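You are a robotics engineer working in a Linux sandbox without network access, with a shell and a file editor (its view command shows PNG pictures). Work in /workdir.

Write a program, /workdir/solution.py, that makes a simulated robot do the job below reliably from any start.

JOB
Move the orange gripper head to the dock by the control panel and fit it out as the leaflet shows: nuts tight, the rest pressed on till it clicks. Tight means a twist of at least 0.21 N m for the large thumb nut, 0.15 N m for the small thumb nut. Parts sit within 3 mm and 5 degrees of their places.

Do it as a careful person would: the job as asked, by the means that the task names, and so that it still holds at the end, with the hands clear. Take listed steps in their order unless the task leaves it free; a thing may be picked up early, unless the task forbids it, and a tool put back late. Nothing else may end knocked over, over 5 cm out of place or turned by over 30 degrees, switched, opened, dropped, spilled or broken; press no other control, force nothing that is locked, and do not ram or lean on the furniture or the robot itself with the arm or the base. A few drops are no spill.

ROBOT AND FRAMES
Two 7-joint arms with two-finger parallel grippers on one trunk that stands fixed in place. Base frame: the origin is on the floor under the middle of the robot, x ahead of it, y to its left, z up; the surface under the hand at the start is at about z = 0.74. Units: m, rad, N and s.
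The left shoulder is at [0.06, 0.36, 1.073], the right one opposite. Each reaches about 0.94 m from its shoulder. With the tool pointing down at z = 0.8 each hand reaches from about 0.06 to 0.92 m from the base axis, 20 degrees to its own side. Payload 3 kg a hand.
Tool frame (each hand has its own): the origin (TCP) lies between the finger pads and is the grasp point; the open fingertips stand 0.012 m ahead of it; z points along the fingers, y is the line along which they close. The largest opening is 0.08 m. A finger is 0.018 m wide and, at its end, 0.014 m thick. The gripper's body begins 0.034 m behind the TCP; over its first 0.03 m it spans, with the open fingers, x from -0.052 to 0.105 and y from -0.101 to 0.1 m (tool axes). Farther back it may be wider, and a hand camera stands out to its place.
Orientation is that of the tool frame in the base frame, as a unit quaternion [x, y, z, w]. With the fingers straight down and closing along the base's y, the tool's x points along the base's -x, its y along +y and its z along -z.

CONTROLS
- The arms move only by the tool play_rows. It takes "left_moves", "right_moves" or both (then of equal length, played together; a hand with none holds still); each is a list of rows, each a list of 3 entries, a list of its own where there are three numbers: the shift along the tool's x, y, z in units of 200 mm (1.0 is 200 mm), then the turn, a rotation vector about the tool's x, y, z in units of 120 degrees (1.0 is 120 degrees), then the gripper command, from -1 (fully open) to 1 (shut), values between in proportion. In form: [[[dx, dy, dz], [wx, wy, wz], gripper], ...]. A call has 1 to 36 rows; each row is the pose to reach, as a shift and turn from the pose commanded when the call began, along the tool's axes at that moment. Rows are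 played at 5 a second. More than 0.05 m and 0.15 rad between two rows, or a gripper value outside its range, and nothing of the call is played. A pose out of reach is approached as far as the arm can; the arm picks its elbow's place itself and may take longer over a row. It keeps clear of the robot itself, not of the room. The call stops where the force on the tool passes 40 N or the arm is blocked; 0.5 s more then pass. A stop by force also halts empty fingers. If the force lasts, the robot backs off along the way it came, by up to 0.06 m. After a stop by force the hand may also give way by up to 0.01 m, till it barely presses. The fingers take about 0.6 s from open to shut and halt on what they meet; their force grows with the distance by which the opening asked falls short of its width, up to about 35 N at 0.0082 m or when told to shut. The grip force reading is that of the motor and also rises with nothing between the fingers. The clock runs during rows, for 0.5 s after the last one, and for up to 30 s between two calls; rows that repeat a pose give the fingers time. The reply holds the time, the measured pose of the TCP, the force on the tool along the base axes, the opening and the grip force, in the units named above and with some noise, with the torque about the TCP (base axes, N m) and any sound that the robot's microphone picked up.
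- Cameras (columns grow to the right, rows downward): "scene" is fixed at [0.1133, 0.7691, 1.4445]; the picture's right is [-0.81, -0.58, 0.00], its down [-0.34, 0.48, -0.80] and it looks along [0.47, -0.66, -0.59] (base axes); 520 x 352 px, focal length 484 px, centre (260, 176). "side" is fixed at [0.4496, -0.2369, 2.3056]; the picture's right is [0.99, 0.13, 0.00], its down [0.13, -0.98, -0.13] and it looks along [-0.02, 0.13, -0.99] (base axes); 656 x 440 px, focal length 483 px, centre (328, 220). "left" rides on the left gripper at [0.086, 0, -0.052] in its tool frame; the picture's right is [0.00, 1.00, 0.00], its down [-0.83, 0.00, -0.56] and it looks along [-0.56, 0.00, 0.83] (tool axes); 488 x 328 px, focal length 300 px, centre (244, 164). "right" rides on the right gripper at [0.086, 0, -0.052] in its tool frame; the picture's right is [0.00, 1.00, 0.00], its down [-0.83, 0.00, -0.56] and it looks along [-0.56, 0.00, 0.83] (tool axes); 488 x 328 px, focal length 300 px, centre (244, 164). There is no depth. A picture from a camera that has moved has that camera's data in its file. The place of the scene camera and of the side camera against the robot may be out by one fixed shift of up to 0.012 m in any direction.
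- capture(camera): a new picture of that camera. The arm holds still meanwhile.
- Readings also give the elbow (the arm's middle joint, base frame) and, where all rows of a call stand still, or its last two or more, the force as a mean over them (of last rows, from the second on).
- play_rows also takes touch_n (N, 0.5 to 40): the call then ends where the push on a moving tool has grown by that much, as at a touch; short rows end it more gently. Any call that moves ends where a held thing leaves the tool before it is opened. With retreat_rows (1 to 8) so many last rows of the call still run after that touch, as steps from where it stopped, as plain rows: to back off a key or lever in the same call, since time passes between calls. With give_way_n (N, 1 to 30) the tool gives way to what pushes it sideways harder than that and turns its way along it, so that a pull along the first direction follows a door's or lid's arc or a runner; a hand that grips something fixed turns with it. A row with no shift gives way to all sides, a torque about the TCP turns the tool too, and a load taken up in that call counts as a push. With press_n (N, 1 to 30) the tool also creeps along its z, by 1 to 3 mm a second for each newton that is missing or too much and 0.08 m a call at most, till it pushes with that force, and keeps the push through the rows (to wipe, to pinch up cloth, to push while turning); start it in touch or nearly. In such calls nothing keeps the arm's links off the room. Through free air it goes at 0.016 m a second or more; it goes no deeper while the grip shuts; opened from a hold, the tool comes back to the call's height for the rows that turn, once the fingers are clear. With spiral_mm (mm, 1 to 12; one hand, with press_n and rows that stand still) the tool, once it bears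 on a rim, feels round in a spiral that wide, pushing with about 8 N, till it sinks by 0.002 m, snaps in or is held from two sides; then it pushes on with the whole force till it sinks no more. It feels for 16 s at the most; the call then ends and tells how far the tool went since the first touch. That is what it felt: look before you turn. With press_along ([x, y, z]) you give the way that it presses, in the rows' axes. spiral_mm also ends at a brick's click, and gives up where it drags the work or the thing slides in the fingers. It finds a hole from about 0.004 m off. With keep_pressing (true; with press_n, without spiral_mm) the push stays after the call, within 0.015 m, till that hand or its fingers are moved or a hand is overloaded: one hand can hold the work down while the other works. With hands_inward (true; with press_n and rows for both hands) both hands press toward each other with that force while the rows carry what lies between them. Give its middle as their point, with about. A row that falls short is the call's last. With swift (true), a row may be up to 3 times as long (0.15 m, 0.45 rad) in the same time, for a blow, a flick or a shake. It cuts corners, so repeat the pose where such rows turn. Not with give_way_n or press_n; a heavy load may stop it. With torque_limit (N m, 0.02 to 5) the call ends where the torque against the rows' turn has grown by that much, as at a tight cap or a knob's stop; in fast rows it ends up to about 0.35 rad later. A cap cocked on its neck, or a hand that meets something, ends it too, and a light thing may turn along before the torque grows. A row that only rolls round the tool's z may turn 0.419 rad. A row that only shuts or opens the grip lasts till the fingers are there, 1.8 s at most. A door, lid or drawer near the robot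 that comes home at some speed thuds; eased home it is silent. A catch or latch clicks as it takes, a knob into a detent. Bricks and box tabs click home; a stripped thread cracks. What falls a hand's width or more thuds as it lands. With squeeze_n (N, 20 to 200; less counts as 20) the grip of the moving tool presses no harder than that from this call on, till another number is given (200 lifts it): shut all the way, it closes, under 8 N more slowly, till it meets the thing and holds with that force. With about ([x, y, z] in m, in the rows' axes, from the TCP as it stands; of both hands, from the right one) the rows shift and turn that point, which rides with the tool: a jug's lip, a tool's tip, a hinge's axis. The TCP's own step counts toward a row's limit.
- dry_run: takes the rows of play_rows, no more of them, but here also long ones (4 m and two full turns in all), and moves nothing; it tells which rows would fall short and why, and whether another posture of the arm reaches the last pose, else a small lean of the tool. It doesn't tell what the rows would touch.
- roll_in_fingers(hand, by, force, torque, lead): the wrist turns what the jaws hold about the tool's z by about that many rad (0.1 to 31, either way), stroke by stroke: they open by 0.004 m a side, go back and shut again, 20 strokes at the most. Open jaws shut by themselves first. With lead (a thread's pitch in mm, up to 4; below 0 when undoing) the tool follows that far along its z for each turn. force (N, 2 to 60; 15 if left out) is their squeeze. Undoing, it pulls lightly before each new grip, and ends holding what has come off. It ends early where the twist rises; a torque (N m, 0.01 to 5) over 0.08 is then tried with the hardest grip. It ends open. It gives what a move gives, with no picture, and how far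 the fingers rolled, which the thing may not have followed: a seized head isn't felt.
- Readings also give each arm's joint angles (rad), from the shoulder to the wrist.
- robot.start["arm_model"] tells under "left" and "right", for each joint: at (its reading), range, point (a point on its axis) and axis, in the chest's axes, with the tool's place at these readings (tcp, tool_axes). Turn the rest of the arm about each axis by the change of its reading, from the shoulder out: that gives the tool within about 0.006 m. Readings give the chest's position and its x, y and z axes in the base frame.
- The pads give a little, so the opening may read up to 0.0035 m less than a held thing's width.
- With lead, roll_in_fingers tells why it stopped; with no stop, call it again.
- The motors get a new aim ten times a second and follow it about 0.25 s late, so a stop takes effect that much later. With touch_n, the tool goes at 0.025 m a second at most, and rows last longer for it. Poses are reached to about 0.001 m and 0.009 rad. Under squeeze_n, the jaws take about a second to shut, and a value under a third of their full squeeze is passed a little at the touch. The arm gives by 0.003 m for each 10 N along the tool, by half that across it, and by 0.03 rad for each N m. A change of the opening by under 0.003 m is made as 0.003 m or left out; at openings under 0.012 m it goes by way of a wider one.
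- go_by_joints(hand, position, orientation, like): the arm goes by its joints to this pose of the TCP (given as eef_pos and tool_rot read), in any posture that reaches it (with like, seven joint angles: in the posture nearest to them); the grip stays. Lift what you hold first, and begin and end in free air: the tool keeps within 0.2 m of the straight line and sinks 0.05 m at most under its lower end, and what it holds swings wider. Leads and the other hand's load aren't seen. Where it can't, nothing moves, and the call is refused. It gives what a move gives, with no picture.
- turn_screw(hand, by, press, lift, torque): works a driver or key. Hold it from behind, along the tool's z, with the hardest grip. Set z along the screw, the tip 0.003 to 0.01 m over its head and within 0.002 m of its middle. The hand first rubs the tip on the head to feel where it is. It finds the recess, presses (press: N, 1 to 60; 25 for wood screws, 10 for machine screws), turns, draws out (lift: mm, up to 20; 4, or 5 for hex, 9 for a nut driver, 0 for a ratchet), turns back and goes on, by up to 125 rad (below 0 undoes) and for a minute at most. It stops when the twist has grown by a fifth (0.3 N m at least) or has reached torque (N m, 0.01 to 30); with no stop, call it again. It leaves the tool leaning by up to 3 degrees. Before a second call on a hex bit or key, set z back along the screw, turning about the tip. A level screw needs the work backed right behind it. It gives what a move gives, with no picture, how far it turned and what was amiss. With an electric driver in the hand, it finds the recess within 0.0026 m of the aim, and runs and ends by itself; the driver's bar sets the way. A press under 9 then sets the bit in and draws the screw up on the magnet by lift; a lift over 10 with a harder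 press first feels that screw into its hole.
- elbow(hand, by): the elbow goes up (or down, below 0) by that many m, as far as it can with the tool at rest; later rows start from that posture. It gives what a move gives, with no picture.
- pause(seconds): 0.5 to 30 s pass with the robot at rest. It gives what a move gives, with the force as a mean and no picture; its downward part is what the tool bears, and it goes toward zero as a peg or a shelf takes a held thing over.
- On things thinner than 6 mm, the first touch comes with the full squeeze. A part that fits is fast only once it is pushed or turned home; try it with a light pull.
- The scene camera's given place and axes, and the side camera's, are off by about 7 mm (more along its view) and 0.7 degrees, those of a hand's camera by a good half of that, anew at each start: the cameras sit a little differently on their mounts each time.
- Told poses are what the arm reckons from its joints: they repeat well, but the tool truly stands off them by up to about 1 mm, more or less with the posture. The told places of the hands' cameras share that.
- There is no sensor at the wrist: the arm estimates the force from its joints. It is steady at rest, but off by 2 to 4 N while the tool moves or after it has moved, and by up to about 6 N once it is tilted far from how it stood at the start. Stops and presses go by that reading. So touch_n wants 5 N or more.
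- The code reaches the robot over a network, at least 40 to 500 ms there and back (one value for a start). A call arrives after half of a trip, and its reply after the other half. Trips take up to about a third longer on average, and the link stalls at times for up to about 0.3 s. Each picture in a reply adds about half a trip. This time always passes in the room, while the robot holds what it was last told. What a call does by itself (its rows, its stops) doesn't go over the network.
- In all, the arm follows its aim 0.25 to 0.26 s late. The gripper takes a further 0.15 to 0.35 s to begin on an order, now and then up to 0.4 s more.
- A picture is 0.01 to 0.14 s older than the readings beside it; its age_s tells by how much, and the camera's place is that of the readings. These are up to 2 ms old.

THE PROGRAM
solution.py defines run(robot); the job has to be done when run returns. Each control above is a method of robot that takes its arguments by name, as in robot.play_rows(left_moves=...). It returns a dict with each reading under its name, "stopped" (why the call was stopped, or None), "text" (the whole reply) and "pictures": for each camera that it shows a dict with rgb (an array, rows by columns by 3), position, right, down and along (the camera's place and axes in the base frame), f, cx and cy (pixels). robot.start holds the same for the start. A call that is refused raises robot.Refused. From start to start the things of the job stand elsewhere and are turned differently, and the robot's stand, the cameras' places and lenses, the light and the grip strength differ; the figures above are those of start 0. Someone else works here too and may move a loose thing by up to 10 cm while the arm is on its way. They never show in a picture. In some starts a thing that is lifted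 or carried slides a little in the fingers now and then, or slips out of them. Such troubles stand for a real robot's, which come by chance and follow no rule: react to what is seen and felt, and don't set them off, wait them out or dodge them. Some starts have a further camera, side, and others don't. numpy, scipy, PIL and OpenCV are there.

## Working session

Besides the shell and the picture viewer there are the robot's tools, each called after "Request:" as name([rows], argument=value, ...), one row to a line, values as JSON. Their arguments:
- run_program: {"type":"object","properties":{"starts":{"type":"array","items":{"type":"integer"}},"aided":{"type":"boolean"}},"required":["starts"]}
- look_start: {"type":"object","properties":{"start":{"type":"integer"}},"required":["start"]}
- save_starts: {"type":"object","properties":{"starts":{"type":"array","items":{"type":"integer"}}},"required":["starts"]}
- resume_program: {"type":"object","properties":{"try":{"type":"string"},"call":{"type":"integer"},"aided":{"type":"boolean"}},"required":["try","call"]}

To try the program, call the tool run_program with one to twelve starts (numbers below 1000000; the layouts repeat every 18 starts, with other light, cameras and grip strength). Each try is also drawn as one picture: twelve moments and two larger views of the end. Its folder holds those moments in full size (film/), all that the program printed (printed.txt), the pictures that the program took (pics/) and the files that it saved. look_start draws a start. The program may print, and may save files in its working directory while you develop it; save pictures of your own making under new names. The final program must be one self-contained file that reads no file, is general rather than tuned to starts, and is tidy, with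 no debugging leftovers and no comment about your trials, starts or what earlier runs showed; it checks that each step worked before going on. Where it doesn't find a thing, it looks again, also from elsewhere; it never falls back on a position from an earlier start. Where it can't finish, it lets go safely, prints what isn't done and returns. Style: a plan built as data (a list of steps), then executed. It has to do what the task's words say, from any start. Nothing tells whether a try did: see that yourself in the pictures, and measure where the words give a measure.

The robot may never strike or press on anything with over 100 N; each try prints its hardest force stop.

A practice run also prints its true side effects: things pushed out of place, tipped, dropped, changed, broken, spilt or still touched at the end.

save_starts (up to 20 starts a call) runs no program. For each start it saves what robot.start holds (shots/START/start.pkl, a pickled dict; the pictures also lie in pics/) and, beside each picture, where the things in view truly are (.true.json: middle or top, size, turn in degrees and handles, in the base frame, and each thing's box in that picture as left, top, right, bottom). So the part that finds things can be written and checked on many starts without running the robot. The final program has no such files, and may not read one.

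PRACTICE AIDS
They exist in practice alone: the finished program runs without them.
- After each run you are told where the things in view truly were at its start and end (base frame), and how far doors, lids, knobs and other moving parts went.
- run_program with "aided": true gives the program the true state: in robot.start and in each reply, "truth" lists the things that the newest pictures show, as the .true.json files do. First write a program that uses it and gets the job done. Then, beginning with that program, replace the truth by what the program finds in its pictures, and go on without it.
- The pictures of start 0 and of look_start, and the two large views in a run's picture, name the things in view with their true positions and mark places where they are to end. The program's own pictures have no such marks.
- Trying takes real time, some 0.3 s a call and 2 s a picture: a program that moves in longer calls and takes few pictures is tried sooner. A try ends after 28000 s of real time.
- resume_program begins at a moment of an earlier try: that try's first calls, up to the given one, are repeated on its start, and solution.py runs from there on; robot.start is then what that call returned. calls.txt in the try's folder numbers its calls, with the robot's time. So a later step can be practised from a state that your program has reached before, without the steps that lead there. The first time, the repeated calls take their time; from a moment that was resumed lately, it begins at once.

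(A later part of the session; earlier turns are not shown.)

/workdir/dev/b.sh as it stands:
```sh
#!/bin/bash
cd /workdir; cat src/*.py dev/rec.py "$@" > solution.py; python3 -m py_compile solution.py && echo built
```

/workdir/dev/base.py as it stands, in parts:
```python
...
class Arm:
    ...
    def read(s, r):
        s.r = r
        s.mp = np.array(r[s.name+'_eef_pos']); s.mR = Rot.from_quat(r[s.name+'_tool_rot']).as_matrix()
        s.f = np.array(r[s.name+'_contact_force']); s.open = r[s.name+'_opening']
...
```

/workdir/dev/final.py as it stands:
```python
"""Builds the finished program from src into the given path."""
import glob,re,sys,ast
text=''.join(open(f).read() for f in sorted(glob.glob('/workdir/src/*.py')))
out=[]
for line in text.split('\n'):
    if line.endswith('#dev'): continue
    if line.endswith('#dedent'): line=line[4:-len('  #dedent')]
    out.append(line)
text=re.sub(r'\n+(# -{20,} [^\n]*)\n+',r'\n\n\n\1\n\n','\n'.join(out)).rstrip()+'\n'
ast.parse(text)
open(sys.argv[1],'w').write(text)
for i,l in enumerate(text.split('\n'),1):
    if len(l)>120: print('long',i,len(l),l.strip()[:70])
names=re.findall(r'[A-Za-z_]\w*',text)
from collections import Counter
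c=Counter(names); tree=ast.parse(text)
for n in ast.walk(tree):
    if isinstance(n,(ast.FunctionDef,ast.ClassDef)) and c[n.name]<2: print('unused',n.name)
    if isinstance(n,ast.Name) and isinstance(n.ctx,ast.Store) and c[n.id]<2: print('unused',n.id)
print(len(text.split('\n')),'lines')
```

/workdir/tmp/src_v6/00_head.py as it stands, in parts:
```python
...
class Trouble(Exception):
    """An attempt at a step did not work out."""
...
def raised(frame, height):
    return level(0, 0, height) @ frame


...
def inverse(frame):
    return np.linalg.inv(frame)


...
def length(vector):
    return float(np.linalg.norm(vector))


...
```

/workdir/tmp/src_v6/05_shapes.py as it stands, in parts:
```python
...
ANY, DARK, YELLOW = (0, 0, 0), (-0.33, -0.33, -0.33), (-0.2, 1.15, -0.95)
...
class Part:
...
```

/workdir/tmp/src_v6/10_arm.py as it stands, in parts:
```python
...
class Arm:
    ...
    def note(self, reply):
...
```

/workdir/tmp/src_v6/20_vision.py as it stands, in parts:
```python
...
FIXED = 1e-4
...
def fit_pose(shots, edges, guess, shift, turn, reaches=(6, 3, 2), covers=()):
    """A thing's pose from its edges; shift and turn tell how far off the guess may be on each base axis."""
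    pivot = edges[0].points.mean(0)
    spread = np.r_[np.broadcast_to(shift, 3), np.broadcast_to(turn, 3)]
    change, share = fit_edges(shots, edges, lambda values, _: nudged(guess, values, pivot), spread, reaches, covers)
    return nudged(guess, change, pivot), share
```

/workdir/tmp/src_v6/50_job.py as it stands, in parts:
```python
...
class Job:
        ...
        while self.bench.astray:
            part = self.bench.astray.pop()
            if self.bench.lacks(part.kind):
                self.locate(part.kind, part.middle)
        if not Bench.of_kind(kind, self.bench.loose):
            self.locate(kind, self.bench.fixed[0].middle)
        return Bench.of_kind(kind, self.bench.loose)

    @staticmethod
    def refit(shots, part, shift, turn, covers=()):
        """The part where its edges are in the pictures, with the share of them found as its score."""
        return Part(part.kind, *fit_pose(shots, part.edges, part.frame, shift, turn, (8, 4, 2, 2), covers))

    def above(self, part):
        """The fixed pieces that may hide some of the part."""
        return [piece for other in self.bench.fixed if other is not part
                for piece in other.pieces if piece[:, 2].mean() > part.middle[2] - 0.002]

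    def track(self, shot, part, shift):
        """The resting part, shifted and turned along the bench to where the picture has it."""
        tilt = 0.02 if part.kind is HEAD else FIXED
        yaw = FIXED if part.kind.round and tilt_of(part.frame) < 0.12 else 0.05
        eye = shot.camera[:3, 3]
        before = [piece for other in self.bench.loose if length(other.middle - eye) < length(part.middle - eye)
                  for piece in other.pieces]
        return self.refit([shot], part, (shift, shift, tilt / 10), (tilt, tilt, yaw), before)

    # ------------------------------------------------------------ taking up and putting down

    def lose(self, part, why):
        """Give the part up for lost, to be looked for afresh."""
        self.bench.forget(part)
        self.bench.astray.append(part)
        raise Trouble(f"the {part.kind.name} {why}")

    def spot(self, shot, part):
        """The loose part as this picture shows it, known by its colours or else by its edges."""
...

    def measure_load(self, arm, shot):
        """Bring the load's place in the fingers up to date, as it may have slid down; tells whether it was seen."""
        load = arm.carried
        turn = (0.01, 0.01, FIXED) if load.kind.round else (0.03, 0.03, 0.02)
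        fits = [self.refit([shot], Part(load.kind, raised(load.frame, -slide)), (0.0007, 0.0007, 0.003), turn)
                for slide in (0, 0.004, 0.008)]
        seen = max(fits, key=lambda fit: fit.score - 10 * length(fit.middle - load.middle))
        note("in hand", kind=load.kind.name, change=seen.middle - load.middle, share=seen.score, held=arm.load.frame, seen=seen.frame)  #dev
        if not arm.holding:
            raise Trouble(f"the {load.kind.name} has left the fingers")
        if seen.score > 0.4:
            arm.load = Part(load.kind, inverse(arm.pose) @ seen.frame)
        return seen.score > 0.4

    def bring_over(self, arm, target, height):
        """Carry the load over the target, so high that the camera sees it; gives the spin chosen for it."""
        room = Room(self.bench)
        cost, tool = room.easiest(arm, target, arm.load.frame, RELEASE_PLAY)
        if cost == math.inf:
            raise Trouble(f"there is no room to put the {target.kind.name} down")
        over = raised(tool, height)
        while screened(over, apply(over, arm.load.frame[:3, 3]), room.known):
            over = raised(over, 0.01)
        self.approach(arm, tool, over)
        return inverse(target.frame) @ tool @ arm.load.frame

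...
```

```bash
cd /workdir && python3 - <<'EOF'
p='/workdir/src/50_job.py'
s=open(p).read()
old=s[s.index('    def measure_load(self, arm, shot):'):s.index('    def bring_over(self, arm, target, height):')]
new='''    @staticmethod
    def measure_load(arm, shot):
        """Bring the load's place in the fingers up to date, as it may have slid down; tells whether it was seen.

        Before a thing of its own colour it is measured by any edges.
        """
        load = arm.carried
        if not arm.holding:
            raise Trouble(f"the {load.kind.name} has left the fingers")
        spread = (0.0007, 0.0007, 0.003), (0.01, 0.01, FIXED) if load.kind.round else (0.03, 0.03, 0.02)
        for edges in (load.edges, [replace(edge, tint=ANY) for edge in load.edges]):
            fits = [Part(load.kind, *fit_pose([shot], edges, raised(load.frame, -slide), *spread, (8, 4, 2, 2)))
                    for slide in (0, 0.004, 0.008)]
            seen = max(fits, key=lambda fit: fit.score - 10 * length(fit.middle - load.middle))
            note("in hand", kind=load.kind.name, change=seen.middle - load.middle, share=seen.score, held=arm.load.frame, seen=seen.frame)  #dev
            if seen.score > 0.5:
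                arm.load = Part(load.kind, inverse(arm.pose) @ seen.frame)
                return True
        return False

'''
s=s.replace(old,new)
open(p,'w').write(s)
EOF
python3 dev/calls.py 23 305 634 652; python3 dev/calls.py 23 311 662 674; W=200 dev/ctx.sh 23 305 625 660;  W=200 dev/ctx.sh 23 311 655 680; cat src/10_arm.py
```

```text
634 play r 1 t=1324.0 [566.9 -269.3 856.9 y59.9 t0.3] o 0.0321 F [0.7, 0.7, 1.1] q [ 0.09  0.27  0.08  2.35 -0.04  0.53 -0.85] 
635 play r 18 t=1328.3 [567.0 -270.0 766.7 y60.0 t0.1] o 0.0321 F [0.3, 0.6, 0.3] q [ 0.12  0.5   0.05  2.31 -0.08  0.33 -0.81] 
637 play r 1 t=1329.2 [567.9 -268.2 766.8 y60.0 t0.1] o 0.0321 F [0.1, 0.2, 0.1] q [ 0.12  0.5   0.05  2.31 -0.08  0.33 -0.81] 
638 play r 1 t=1330.0 [567.1 -269.5 767.9 y60.0 t0.1] o 0.0321 F [-0.1, 0.9, 0.5] q [ 0.12  0.5   0.05  2.31 -0.08  0.33 -0.81] 
639 play r 1 t=1330.9 [567.9 -268.1 766.8 y60.5 t0.4] o 0.0321 F [-0.1, 0.5, 0.4] q [ 0.11  0.51  0.06  2.3  -0.08  0.34 -0.82] 
640 play r 1 t=1331.7 [567.6 -268.4 766.9 y60.0 t0.1] o 0.0321 F [-0.3, 0.4, 0.4] q [ 0.12  0.5   0.05  2.31 -0.08  0.33 -0.81] 
641 play r 1 t=1332.7 [568.2 -268.7 767.9 y59.5 t0.1] o 0.0143 F [0.1, 0.2, 3.4] q [ 0.12  0.5   0.05  2.31 -0.08  0.34 -0.8 ] stops so far: 1, the hardest at 40 N stopped in row 1 (right hand): the force on the tool passed its limit at 40 N (the readings a
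642 play r 19 t=1337.2 [551.2 -85.5 883.5 y75.0 t0.3] o 0.0147 F [-0.3, 0.5, 0.9] q [ 0.28  0.33  0.22  2.18 -0.13  0.65 -0.71] stops so far: 1, the hardest at 40 N
644 play r 1 t=1338.3 [551.8 -86.4 879.9 y74.5 t0.2] o 0.0152 F [-0.8, 1.2, 0.6] q [ 0.28  0.34  0.22  2.17 -0.13  0.64 -0.7 ] stops so far: 1, the hardest at 40 N
645 play r 1 t=1339.1 [552.0 -86.6 879.9 y74.4 t0.2] o 0.0152 F [-1.3, 0.4, 0.7] q [ 0.28  0.34  0.23  2.17 -0.12  0.65 -0.71] stops so far: 1, the hardest at 40 N
646 play r 1 t=1339.9 [551.5 -84.8 881.1 y75.0 t0.4] o 0.0152 F [-1.3, 0.3, 0.4] q [ 0.28  0.33  0.22  2.17 -0.13  0.64 -0.71] stops so far: 1, the hardest at 40 N
647 play r 1 t=1340.7 [552.1 -86.4 879.7 y74.5 t0.6] o 0.0152 F [-1.1, 0.7, 0.6] q [ 0.28  0.34  0.22  2.17 -0.12  0.66 -0.71] stops so far: 1, the hardest at 40 N
648 play r 5 t=1342.1 [552.2 -85.6 874.7 y74.5 t0.3] o 0.0152 F [-0.7, 1.1, 1.1] q [ 0.28  0.35  0.23  2.17 -0.12  0.63 -0.71] stops so far: 1, the hardest at 40 N stopped in row 4 (right hand): the force on the tool changed by as much as was asked; the com
649 play r 2 t=1345.6 [551.8 -84.7 862.7 y74.5 t0.3] o 0.015 F [-2.0, 1.2, 1.2] q [ 0.28  0.37  0.22  2.17 -0.13  0.61 -0.7 ] the right tool went since the first touch: [-0.0004, 0.0006, -0.0121] heard: snap stops so far: 1, the hardest at 40 N stopped in 
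650 play r 12 t=1348.6 [551.9 -84.7 862.5 y74.5 t0.3] o 0.015 F [-12.0, -5.4, 30.1] q [ 0.28  0.38  0.22  2.17 -0.14  0.61 -0.7 ] stops so far: 1, the hardest at 40 N
651 play r 1 t=1350.4 [551.8 -84.7 862.6 y74.5 t0.3] o 0.026 F [-2.0, 0.7, 1.3] q [ 0.28  0.37  0.22  2.17 -0.13  0.61 -0.7 ] stops so far: 1, the hardest at 40 N
652 play r 3 t=1351.6 [552.5 -85.4 909.8 y74.6 t0.3] o 0.026 F [0.1, -0.4, 1.0] q [ 0.26  0.28  0.25  2.16 -0.09  0.71 -0.73] stops so far: 1, the hardest at 40 N
662 play r 1 t=1620.0 [523.2 -237.5 769.0 y60.1 t0.3] o 0.0168 F [0.4, -0.5, 1.6] q [ 0.25  0.44  0.01  2.44 -0.    0.26 -0.79] 
663 play r 22 t=1625.5 [580.4 -2.8 838.9 y90.3 t0.4] o 0.0168 F [-2.2, 0.3, 0.9] q [ 0.46  0.57  0.15  1.9  -0.13  0.67 -0.89] 
665 play r 1 t=1627.5 [579.8 -2.7 834.3 y90.3 t0.4] o 0.0168 F [-1.6, 0.6, 1.3] q [ 0.46  0.58  0.15  1.9  -0.12  0.67 -0.9 ] 
666 play r 5 t=1629.3 [580.1 -3.0 827.4 y90.3 t0.4] o 0.0168 F [-0.8, -0.7, 1.1] q [ 0.46  0.6   0.15  1.9  -0.13  0.66 -0.9 ] stopped in row 4 (right hand): the force on the tool changed by as much as was asked; the commanded pose now lies on the row's lin
667 play r 2 t=1646.9 [579.6 -4.0 821.7 y89.2 t0.6] o 0.0168 F [1.7, -4.5, 12.3] q [ 0.46  0.6   0.15  1.91 -0.14  0.63 -0.87] the right tool went since the first touch: [-0.0006, -0.0011, -0.003]
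668 play r 12 t=1649.6 [579.8 -2.5 814.1 y89.2 t0.8] o 0.017 F [-1.1, -0.6, 0.4] q [ 0.45  0.62  0.15  1.9  -0.14  0.62 -0.87] heard: snap stops so far: 1, the hardest at 40 N stopped in row 9 (right hand): the force on the tool passed its limit at 40 N (th
669 play r 1 t=1651.2 [579.8 -2.5 814.1 y89.2 t0.8] o 0.0281 F [-0.7, -0.3, 0.1] q [ 0.45  0.62  0.15  1.9  -0.14  0.62 -0.87] stops so far: 1, the hardest at 40 N
670 play r 3 t=1652.8 [579.2 -4.1 873.7 y89.2 t0.8] o 0.0281 F [-1.9, -1.8, 0.7] q [ 0.43  0.5   0.18  1.92 -0.12  0.72 -0.88] stops so far: 1, the hardest at 40 N
672 play r 9 t=1657.2 [654.9 -314.0 859.7 y45.1 t0.2] o 0.034 F [-2.4, -1.1, 0.9] q [ 0.12  0.44 -0.04  2.05  0.02  0.65 -0.72] stops so far: 1, the hardest at 40 N
674 play r 1 t=1659.9 [652.6 -316.3 858.9 y45.1 t0.1] o 0.034 F [-2.4, -0.6, 1.2] q [ 0.12  0.44 -0.04  2.06  0.02  0.64 -0.73] stops so far: 1, the hardest at 40 N
    626 play_rows: row 4 (right hand): touch; | 
626 t=1310 lowered: kind=black finger tip tool=[611.3 -87.2 861.3 y134.3 t0.2] at=[611.4 -86.9 873.4 y134.5 t0.3] seat=[610.9 -87.2 835.0 y-90.7 t0.0]
    627 play_rows: row 2 (right hand): it sank and bears again, or is held from two sides; | snap
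627 t=1313 pressed: z=0.835 at=[610.3 -86.3 835.0 y89.4 t0.2] heard=snap
628 t=1316 pressed: z=0.835 at=[610.6 -86.3 834.9 y89.4 t0.3] heard=snap
631 t=1319 seated: kind=black finger tip was=[610.9 -87.2 835.0 y-90.7 t0.0] seen=[611.1 -86.5 834.9 y-90.7 t0.1] share=0.981
631 t=1319 move: kind=black finger tip arm=right cost=0.471 at=[568.2 -268.7 740.0 y-0.0 t0.0] to=[551.1 -86.1 834.8 y-90.2 t0.0]
633 t=1323 hover: kind=black finger tip was=[568.2 -268.7 740.0 y-0.0 t0.0] seen=(([567.0 -269.6 740.0 y-0.0 t0.0] 0.934))
633 t=1323 tracked: kind=black finger tip seen=[567.0 -269.6 740.0 y-0.0 t0.0] share=1.000
636 t=1328 close: kind=black finger tip was=[567.0 -269.6 740.0 y-0.0 t0.0] seen=[567.6 -268.7 740.0 y-0.0 t0.0] share=1.000
    641 play_rows: row 1 (right hand): the force on the tool passed its limit at 40 N (the readings are from after the | 
641 t=1333 gripped: kind=black finger tip held=[0.3 0.0 26.9 y60.0 t0.1] opening=0.014
643 t=1337 in hand: kind=black finger tip change=[0.0001, 0.0001, -0.0014] share=1.000 held=[0.3 0.0 26.9 y60.0 t0.1] seen=[551.4 -85.6 855.2 y15.0 t0.3]
643 t=1337 base: kind=gripper finger was=[581.0 -103.2 820.8 y-90.2 t0.0] seen=[581.9 -103.3 821.1 y-90.4 t0.0] share=0.963
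    648 play_rows: row 4 (right hand): touch; | 
648 t=1342 lowered: kind=black finger tip tool=[552.0 -85.9 863.4 y74.6 t0.1] at=[552.2 -85.6 874.7 y74.5 t0.3] seat=[552.1 -86.1 835.1 y-90.4 t0.0]
    649 play_rows: row 2 (right hand): it sank and bears again, or is held from two sides; | snap
649 t=1346 pressed: z=0.835 at=[551.7 -84.7 834.4 y14.5 t0.5] heard=snap
650 t=1349 pressed: z=0.835 at=[551.9 -84.7 834.2 y14.5 t0.4] heard=snap
653 t=1352 seated: kind=black finger tip was=[552.1 -86.1 835.1 y-90.4 t0.0] seen=[551.6 -86.2 835.0 y-90.4 t0.0] share=0.983
653 t=1352 move: kind=black finger tip arm=right cost=0.488 at=[535.7 -428.3 740.0 y-0.0 t0.0] to=[551.4 -33.5 835.1 y91.0 t0.0]
655 t=1354 hover: kind=black finger tip was=[535.7 -428.3 740.0 y-0.0 t0.0] seen=(([535.0 -427.4 740.0 y0.0 t0.0] 0.917))
655 t=1354 tracked: kind=black finger tip seen=[535.0 -427.4 740.0 y0.0 t0.0] share=1.000
658 t=1360 close: kind=black finger tip was=[535.0 -427.4 740.0 y0.0 t0.0] seen=[536.0 -427.3 740.0 y-0.0 t0.0] share=1.000
657 t=1613 close: kind=blue air coupling was=[522.9 -238.2 740.0 y0.0 t0.0] seen=[523.5 -237.1 740.0 y-0.0 t0.0] share=0.910
662 t=1620 gripped: kind=blue air coupling held=[-0.6 -0.0 29.0 y60.1 t0.3] opening=0.017
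664 t=1626 in hand: kind=blue air coupling change=[-0.0002, -0.0001, -0.0004] share=0.581 held=[-0.6 -0.0 29.0 y60.1 t0.3] seen=[580.4 -2.2 809.5 y30.2 t0.3]
664 t=1626 base: kind=orange gripper head was=[579.0 90.7 759.4 y90.4 t0.0] seen=[579.2 90.2 759.6 y90.3 t0.0] share=0.466
    666 play_rows: row 4 (right hand): touch; | 
666 t=1629 lowered: kind=blue air coupling tool=[579.9 -3.0 818.8 y90.5 t0.3] at=[580.1 -3.0 827.4 y90.3 t0.4] seat=[579.7 -2.3 789.4 y90.4 t0.0]
667 t=1647 pressed: z=0.789 at=[579.6 -3.3 792.3 y29.1 t0.4] heard=
    668 play_rows: row 9 (right hand): the force on the tool passed its limit at 40 N (the readings are from after the | snap
668 t=1650 pressed: z=0.789 at=[579.8 -1.6 784.7 y29.1 t0.5] heard=snap
671 t=1653 seated: kind=blue air coupling was=[579.7 -2.3 789.4 y90.4 t0.0] seen=[579.4 -3.8 789.9 y90.4 t0.1] share=0.933
671 t=1653 move: kind=blue air coupling arm=right cost=3.237 at=[653.9 -315.9 740.0 y-0.0 t0.0] to=[578.3 183.7 789.4 y90.4 t0.0]
673 t=1657 hover: kind=blue air coupling was=[653.9 -315.9 740.0 y-0.0 t0.0] seen=(([652.9 -315.8 740.0 y0.0 t0.0] 0.937))
673 t=1657 tracked: kind=blue air coupling seen=[653.0 -315.8 740.0 y0.0 t0.0] share=1.000
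676 t=1664 close: kind=blue air coupling was=[653.0 -315.8 740.0 y0.0 t0.0] seen=[653.6 -315.2 740.0 y0.0 t0.0] share=0.883


# ---------------------------------------------------------------- arms

CAMERA_LEAN = 0.5975
CAMERA_ON_TOOL = pose((0.0865, 0.0, -0.0526), (0, -CAMERA_LEAN, 0)) @ level(0, 0, 0, math.pi / 2)
UPPER_ARM, FOREARM, FOREARM_KINK, HAND_LENGTH = 0.326, 0.393, 0.21, 0.207
WRIST_OFFSET, WRIST_RADIUS = 0.088, 0.062
FULL_OPENING = 0.08
SHUT = 0.0
REACH = 0.7
WRIST_RANGE = 2.65
TRAVEL_Z = 0.95
EASY_JOINTS = [-0.44, -0.68, 0.0, 2.75, 0.0, 1.06, -0.44]


class Arm:
    """One arm with its gripper and its camera."""

    def __init__(self, robot, name):
        self.robot, self.name = robot, name
        self.side = 1 if name == "left" else -1
        self.shoulder = np.array([0.06, 0.36 * self.side, 1.073])
        self.home = tool_at(0.36, 0.5 * self.side, 1.05)
        self.asked_opening = FULL_OPENING
        self.mount = np.eye(4)
        self.bench_tones = None
        self.load, self.load_width = None, 0.0
        self.heard = ""
        self.note(robot.start)

    def note(self, reply):
        self.pose = pose(reply[self.name + "_eef_pos"],
                         Rotation.from_quat(reply[self.name + "_tool_rot"]).as_rotvec())
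        self.opening = reply[self.name + "_opening"]
        self.joints = reply[self.name + "_joint angles"]
        self.heard += str(reply.get("heard", ""))
        self.leant = "leant on" in reply.get("text", "")
        return reply

    @property
    def carried(self):
        """The load in the base frame; self.load has it in the tool frame."""
        return Part(self.load.kind, self.pose @ self.load.frame)

    @property
    def holding(self):
        return self.load is not None and abs(self.opening - self.load_width) < 0.003

    @property
    def contorted(self):
        return abs(self.joints[2]) > 1.2 or abs(self.joints[4]) > 2.2 or self.joints[5] < -0.3

    def is_at(self, tool, within):
        error = inverse(tool) @ self.pose
        return length(error[:3, 3]) < within and length(rotvec_of(error)) < 0.05

    def reach(self, tool):
        """The line from the shoulder to the end of the forearm, for this pose."""
        line = apply(tool, (0, 0, -HAND_LENGTH)) - self.shoulder
        outward = line - (line @ tool[:3, 2]) * tool[:3, 2]
        return line - WRIST_OFFSET * outward / length(outward)

    def within_reach(self, tool, spare=0.0):
        line = self.reach(tool)
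        return pose(-max(0.0, length(line) - REACH + spare) * line * (1, 1, 0) / length(line[:2])) @ tool

    def bearing(self, frame):
        x, y, _ = frame[:3, 3] - self.shoulder
        return math.atan2(y, x)

    def wrist(self, tool):
        """How far this pose turns the wrist from the middle of its range."""
        return wrap(yaw_of(tool) - self.bearing(tool) + self.side * math.pi / 4)

    def forearm(self, tool):
        """The forearm's frame for this pose, with the elbow up: x points to the wrist and z upwards."""
        x, y, z = self.reach(tool)
        span = length((x, y, z))
        corner = math.acos(np.clip((span ** 2 + FOREARM ** 2 - UPPER_ARM ** 2) / (2 * span * FOREARM), -1, 1))
        slope = corner + FOREARM_KINK - math.asin(z / span)
        return level(0, 0, 0, math.atan2(y, x)) @ pose(rotvec=(0, slope, 0))

    def wrist_gap(self, tool, cloud):
        """The least gap between the points and the wrist, a drum that lies square to the forearm and the tool."""
        axis = np.cross(tool[:3, 2], self.forearm(tool)[:3, 0])
        axis /= length(axis) + 1e-9
        offsets = cloud - apply(tool, (0, 0, -HAND_LENGTH)) - WRIST_OFFSET * np.cross(tool[:3, 2], axis)
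        offsets -= np.clip(offsets @ axis, -0.07, 0.07)[:, None] * axis
        return np.linalg.norm(offsets, axis=1).min(initial=1.0) - WRIST_RADIUS

    def strain(self, tool):
        """How awkward this pose is for the arm; the tool had best bend down from the forearm, in its plane."""
        stretch, wrist = length(self.reach(tool)), self.wrist(tool)
        if stretch > REACH or abs(wrist) > WRIST_RANGE:
            return math.inf
        forearm = self.forearm(tool)
        _, aside, up = tool[:3, 2] @ forearm[:3, :3]
        if tilt_of(tool) > 0.1:
            x, y, _ = forearm[:3, 0] @ tool[:3, :3]
            wrist += wrap(math.atan2(-y, -x) + self.side * math.pi / 4 - wrist)
        excesses = np.array([stretch - 0.625, abs(wrist) - WRIST_RANGE, up, abs(aside) - 0.5])
        return 0.03 * wrist ** 2 + 3 * tilt_of(tool) + np.maximum(0, excesses) @ (20, 40, 30, 30)

    def raise_elbow(self):
        """Bring the elbow back up if it has drifted to one side."""
        if abs(self.joints[2]) > 0.4:
            with suppress(self.robot.Refused):
                self.note(self.robot.elbow(hand=self.name, by=0.3))

    def unwind(self):
        """Take up an easy posture again, at the home pose."""
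        with suppress(self.robot.Refused):
            self.note(self.robot.go_by_joints(hand=self.name, position=self.home[:3, 3].tolist(), like=EASY_JOINTS,
                                              orientation=Rotation.from_matrix(self.home[:3, :3]).as_quat().tolist()))

    def rows(self, steps, **options):
        """Play steps, each a pose relative to the commanded one and an opening."""
        rows = [[(step[:3, 3] / 0.2).tolist(), (rotvec_of(step) / math.radians(120)).tolist(),
                 1 - 2 * float(opening) / FULL_OPENING] for step, opening in steps]
        self.asked_opening = steps[-1][1]
        return self.note(self.robot.play_rows(**{self.name + "_moves": rows}, **options))

    def path(self, start, goal, stride):
        """Poses on the straight line to goal, the wrist turning the way that its range allows."""
        shift = goal[:3, 3] - start[:3, 3]
        swing = (self.wrist(goal) + self.bearing(goal)) - (self.wrist(start) + self.bearing(start))
        if abs(wrap(swing)) < 0.5:
            swing = wrap(swing)
        rest = rotvec_of(inverse(level(0, 0, 0, swing) @ start) @ goal)
        count = max(1, math.ceil(length(shift) / stride), math.ceil((abs(swing) + length(rest)) / 0.135))
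        poses = []
        for part in np.arange(1, count + 1) / count:
            frame = level(0, 0, 0, swing * part) @ start @ pose(rotvec=rest * part)
            frame[:3, 3] = start[:3, 3] + shift * part
            poses.append(frame)
        return poses

    def follow(self, stops, stride=0.04, **options):
        """Move through stops, each a pose and an opening; tells whether nothing stopped the hand."""
        steps, last = [], self.pose
        for frame, opening in stops:
            steps += [(between, opening) for between in self.path(last, frame, stride)]
            last = frame
        while steps:
            back = inverse(self.pose)
            turns = [length(rotvec_of(back @ frame)) for frame, _ in steps[:36]]
            count = next((i for i, turn in enumerate(turns) if turn > 2.8), len(turns))
            if self.rows([(back @ frame, opening) for frame, opening in steps[:count]], **options)["stopped"]:
                return False
            steps = steps[count:]
            if steps:
                steps[:1] = [(between, steps[0][1]) for between in self.path(self.pose, steps[0][0], 0.048)]
        return True

    def move(self, goal, stride=0.04, **options):
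        return self.follow([(goal, self.asked_opening)], stride, **options)

    def settle(self, goal, within=0.0004):
        """Move to goal and take out what the arm falls short by; tells whether it got there freely."""
        for _ in range(4):
            if not self.move(goal, 0.012) or self.leant:
                return False
            error = inverse(goal) @ self.pose
            if length(error[:2, 3]) < within and abs(error[2, 3]) < 0.0015 and length(rotvec_of(error)) < 0.008:
                break
        return length(error[:3, 3]) < 0.002 and length(rotvec_of(error)) < 0.02

    def grip(self, opening):
        self.rows([(np.eye(4), opening)])

    def feel_in(self, force):
        """Push down, feeling round for the hole."""
        self.rows([(np.eye(4), self.asked_opening)] * 2, press_n=force, spiral_mm=4)

    def press(self, force):
        self.rows([(np.eye(4), self.asked_opening)] * 12, press_n=force)

    def roll(self, angle, thread):
        """One stroke in the fingers; tells whether the twist rose."""
        reply = self.note(self.robot.roll_in_fingers(hand=self.name, by=angle, force=15, torque=1.3 * thread.torque,
                                                     lead=1000 * thread.pitch))
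        self.asked_opening = self.opening
        return "twist" in (reply["stopped"] or "")

    def aimed_at(self, point, distance, yaw, lean):
        """The tool pose whose camera has the point in its middle, pulled within reach."""
        tool = tool_at(0, 0, 0, yaw, lean)
        tool[:3, 3] = np.asarray(point) - apply(tool @ CAMERA_ON_TOOL, (0, 0, distance))
        return self.within_reach(tool, 0.04)

    def look(self):
        return Shot(self.robot.capture(camera=self.name)["pictures"][self.name], self)
```

```bash
cd /workdir && bash dev/b.sh && python3 dev/final.py tmp/final_check.py && python3 -c "import ast;ast.parse(open('solution.py').read())"
```

```text
built
2038 lines
```

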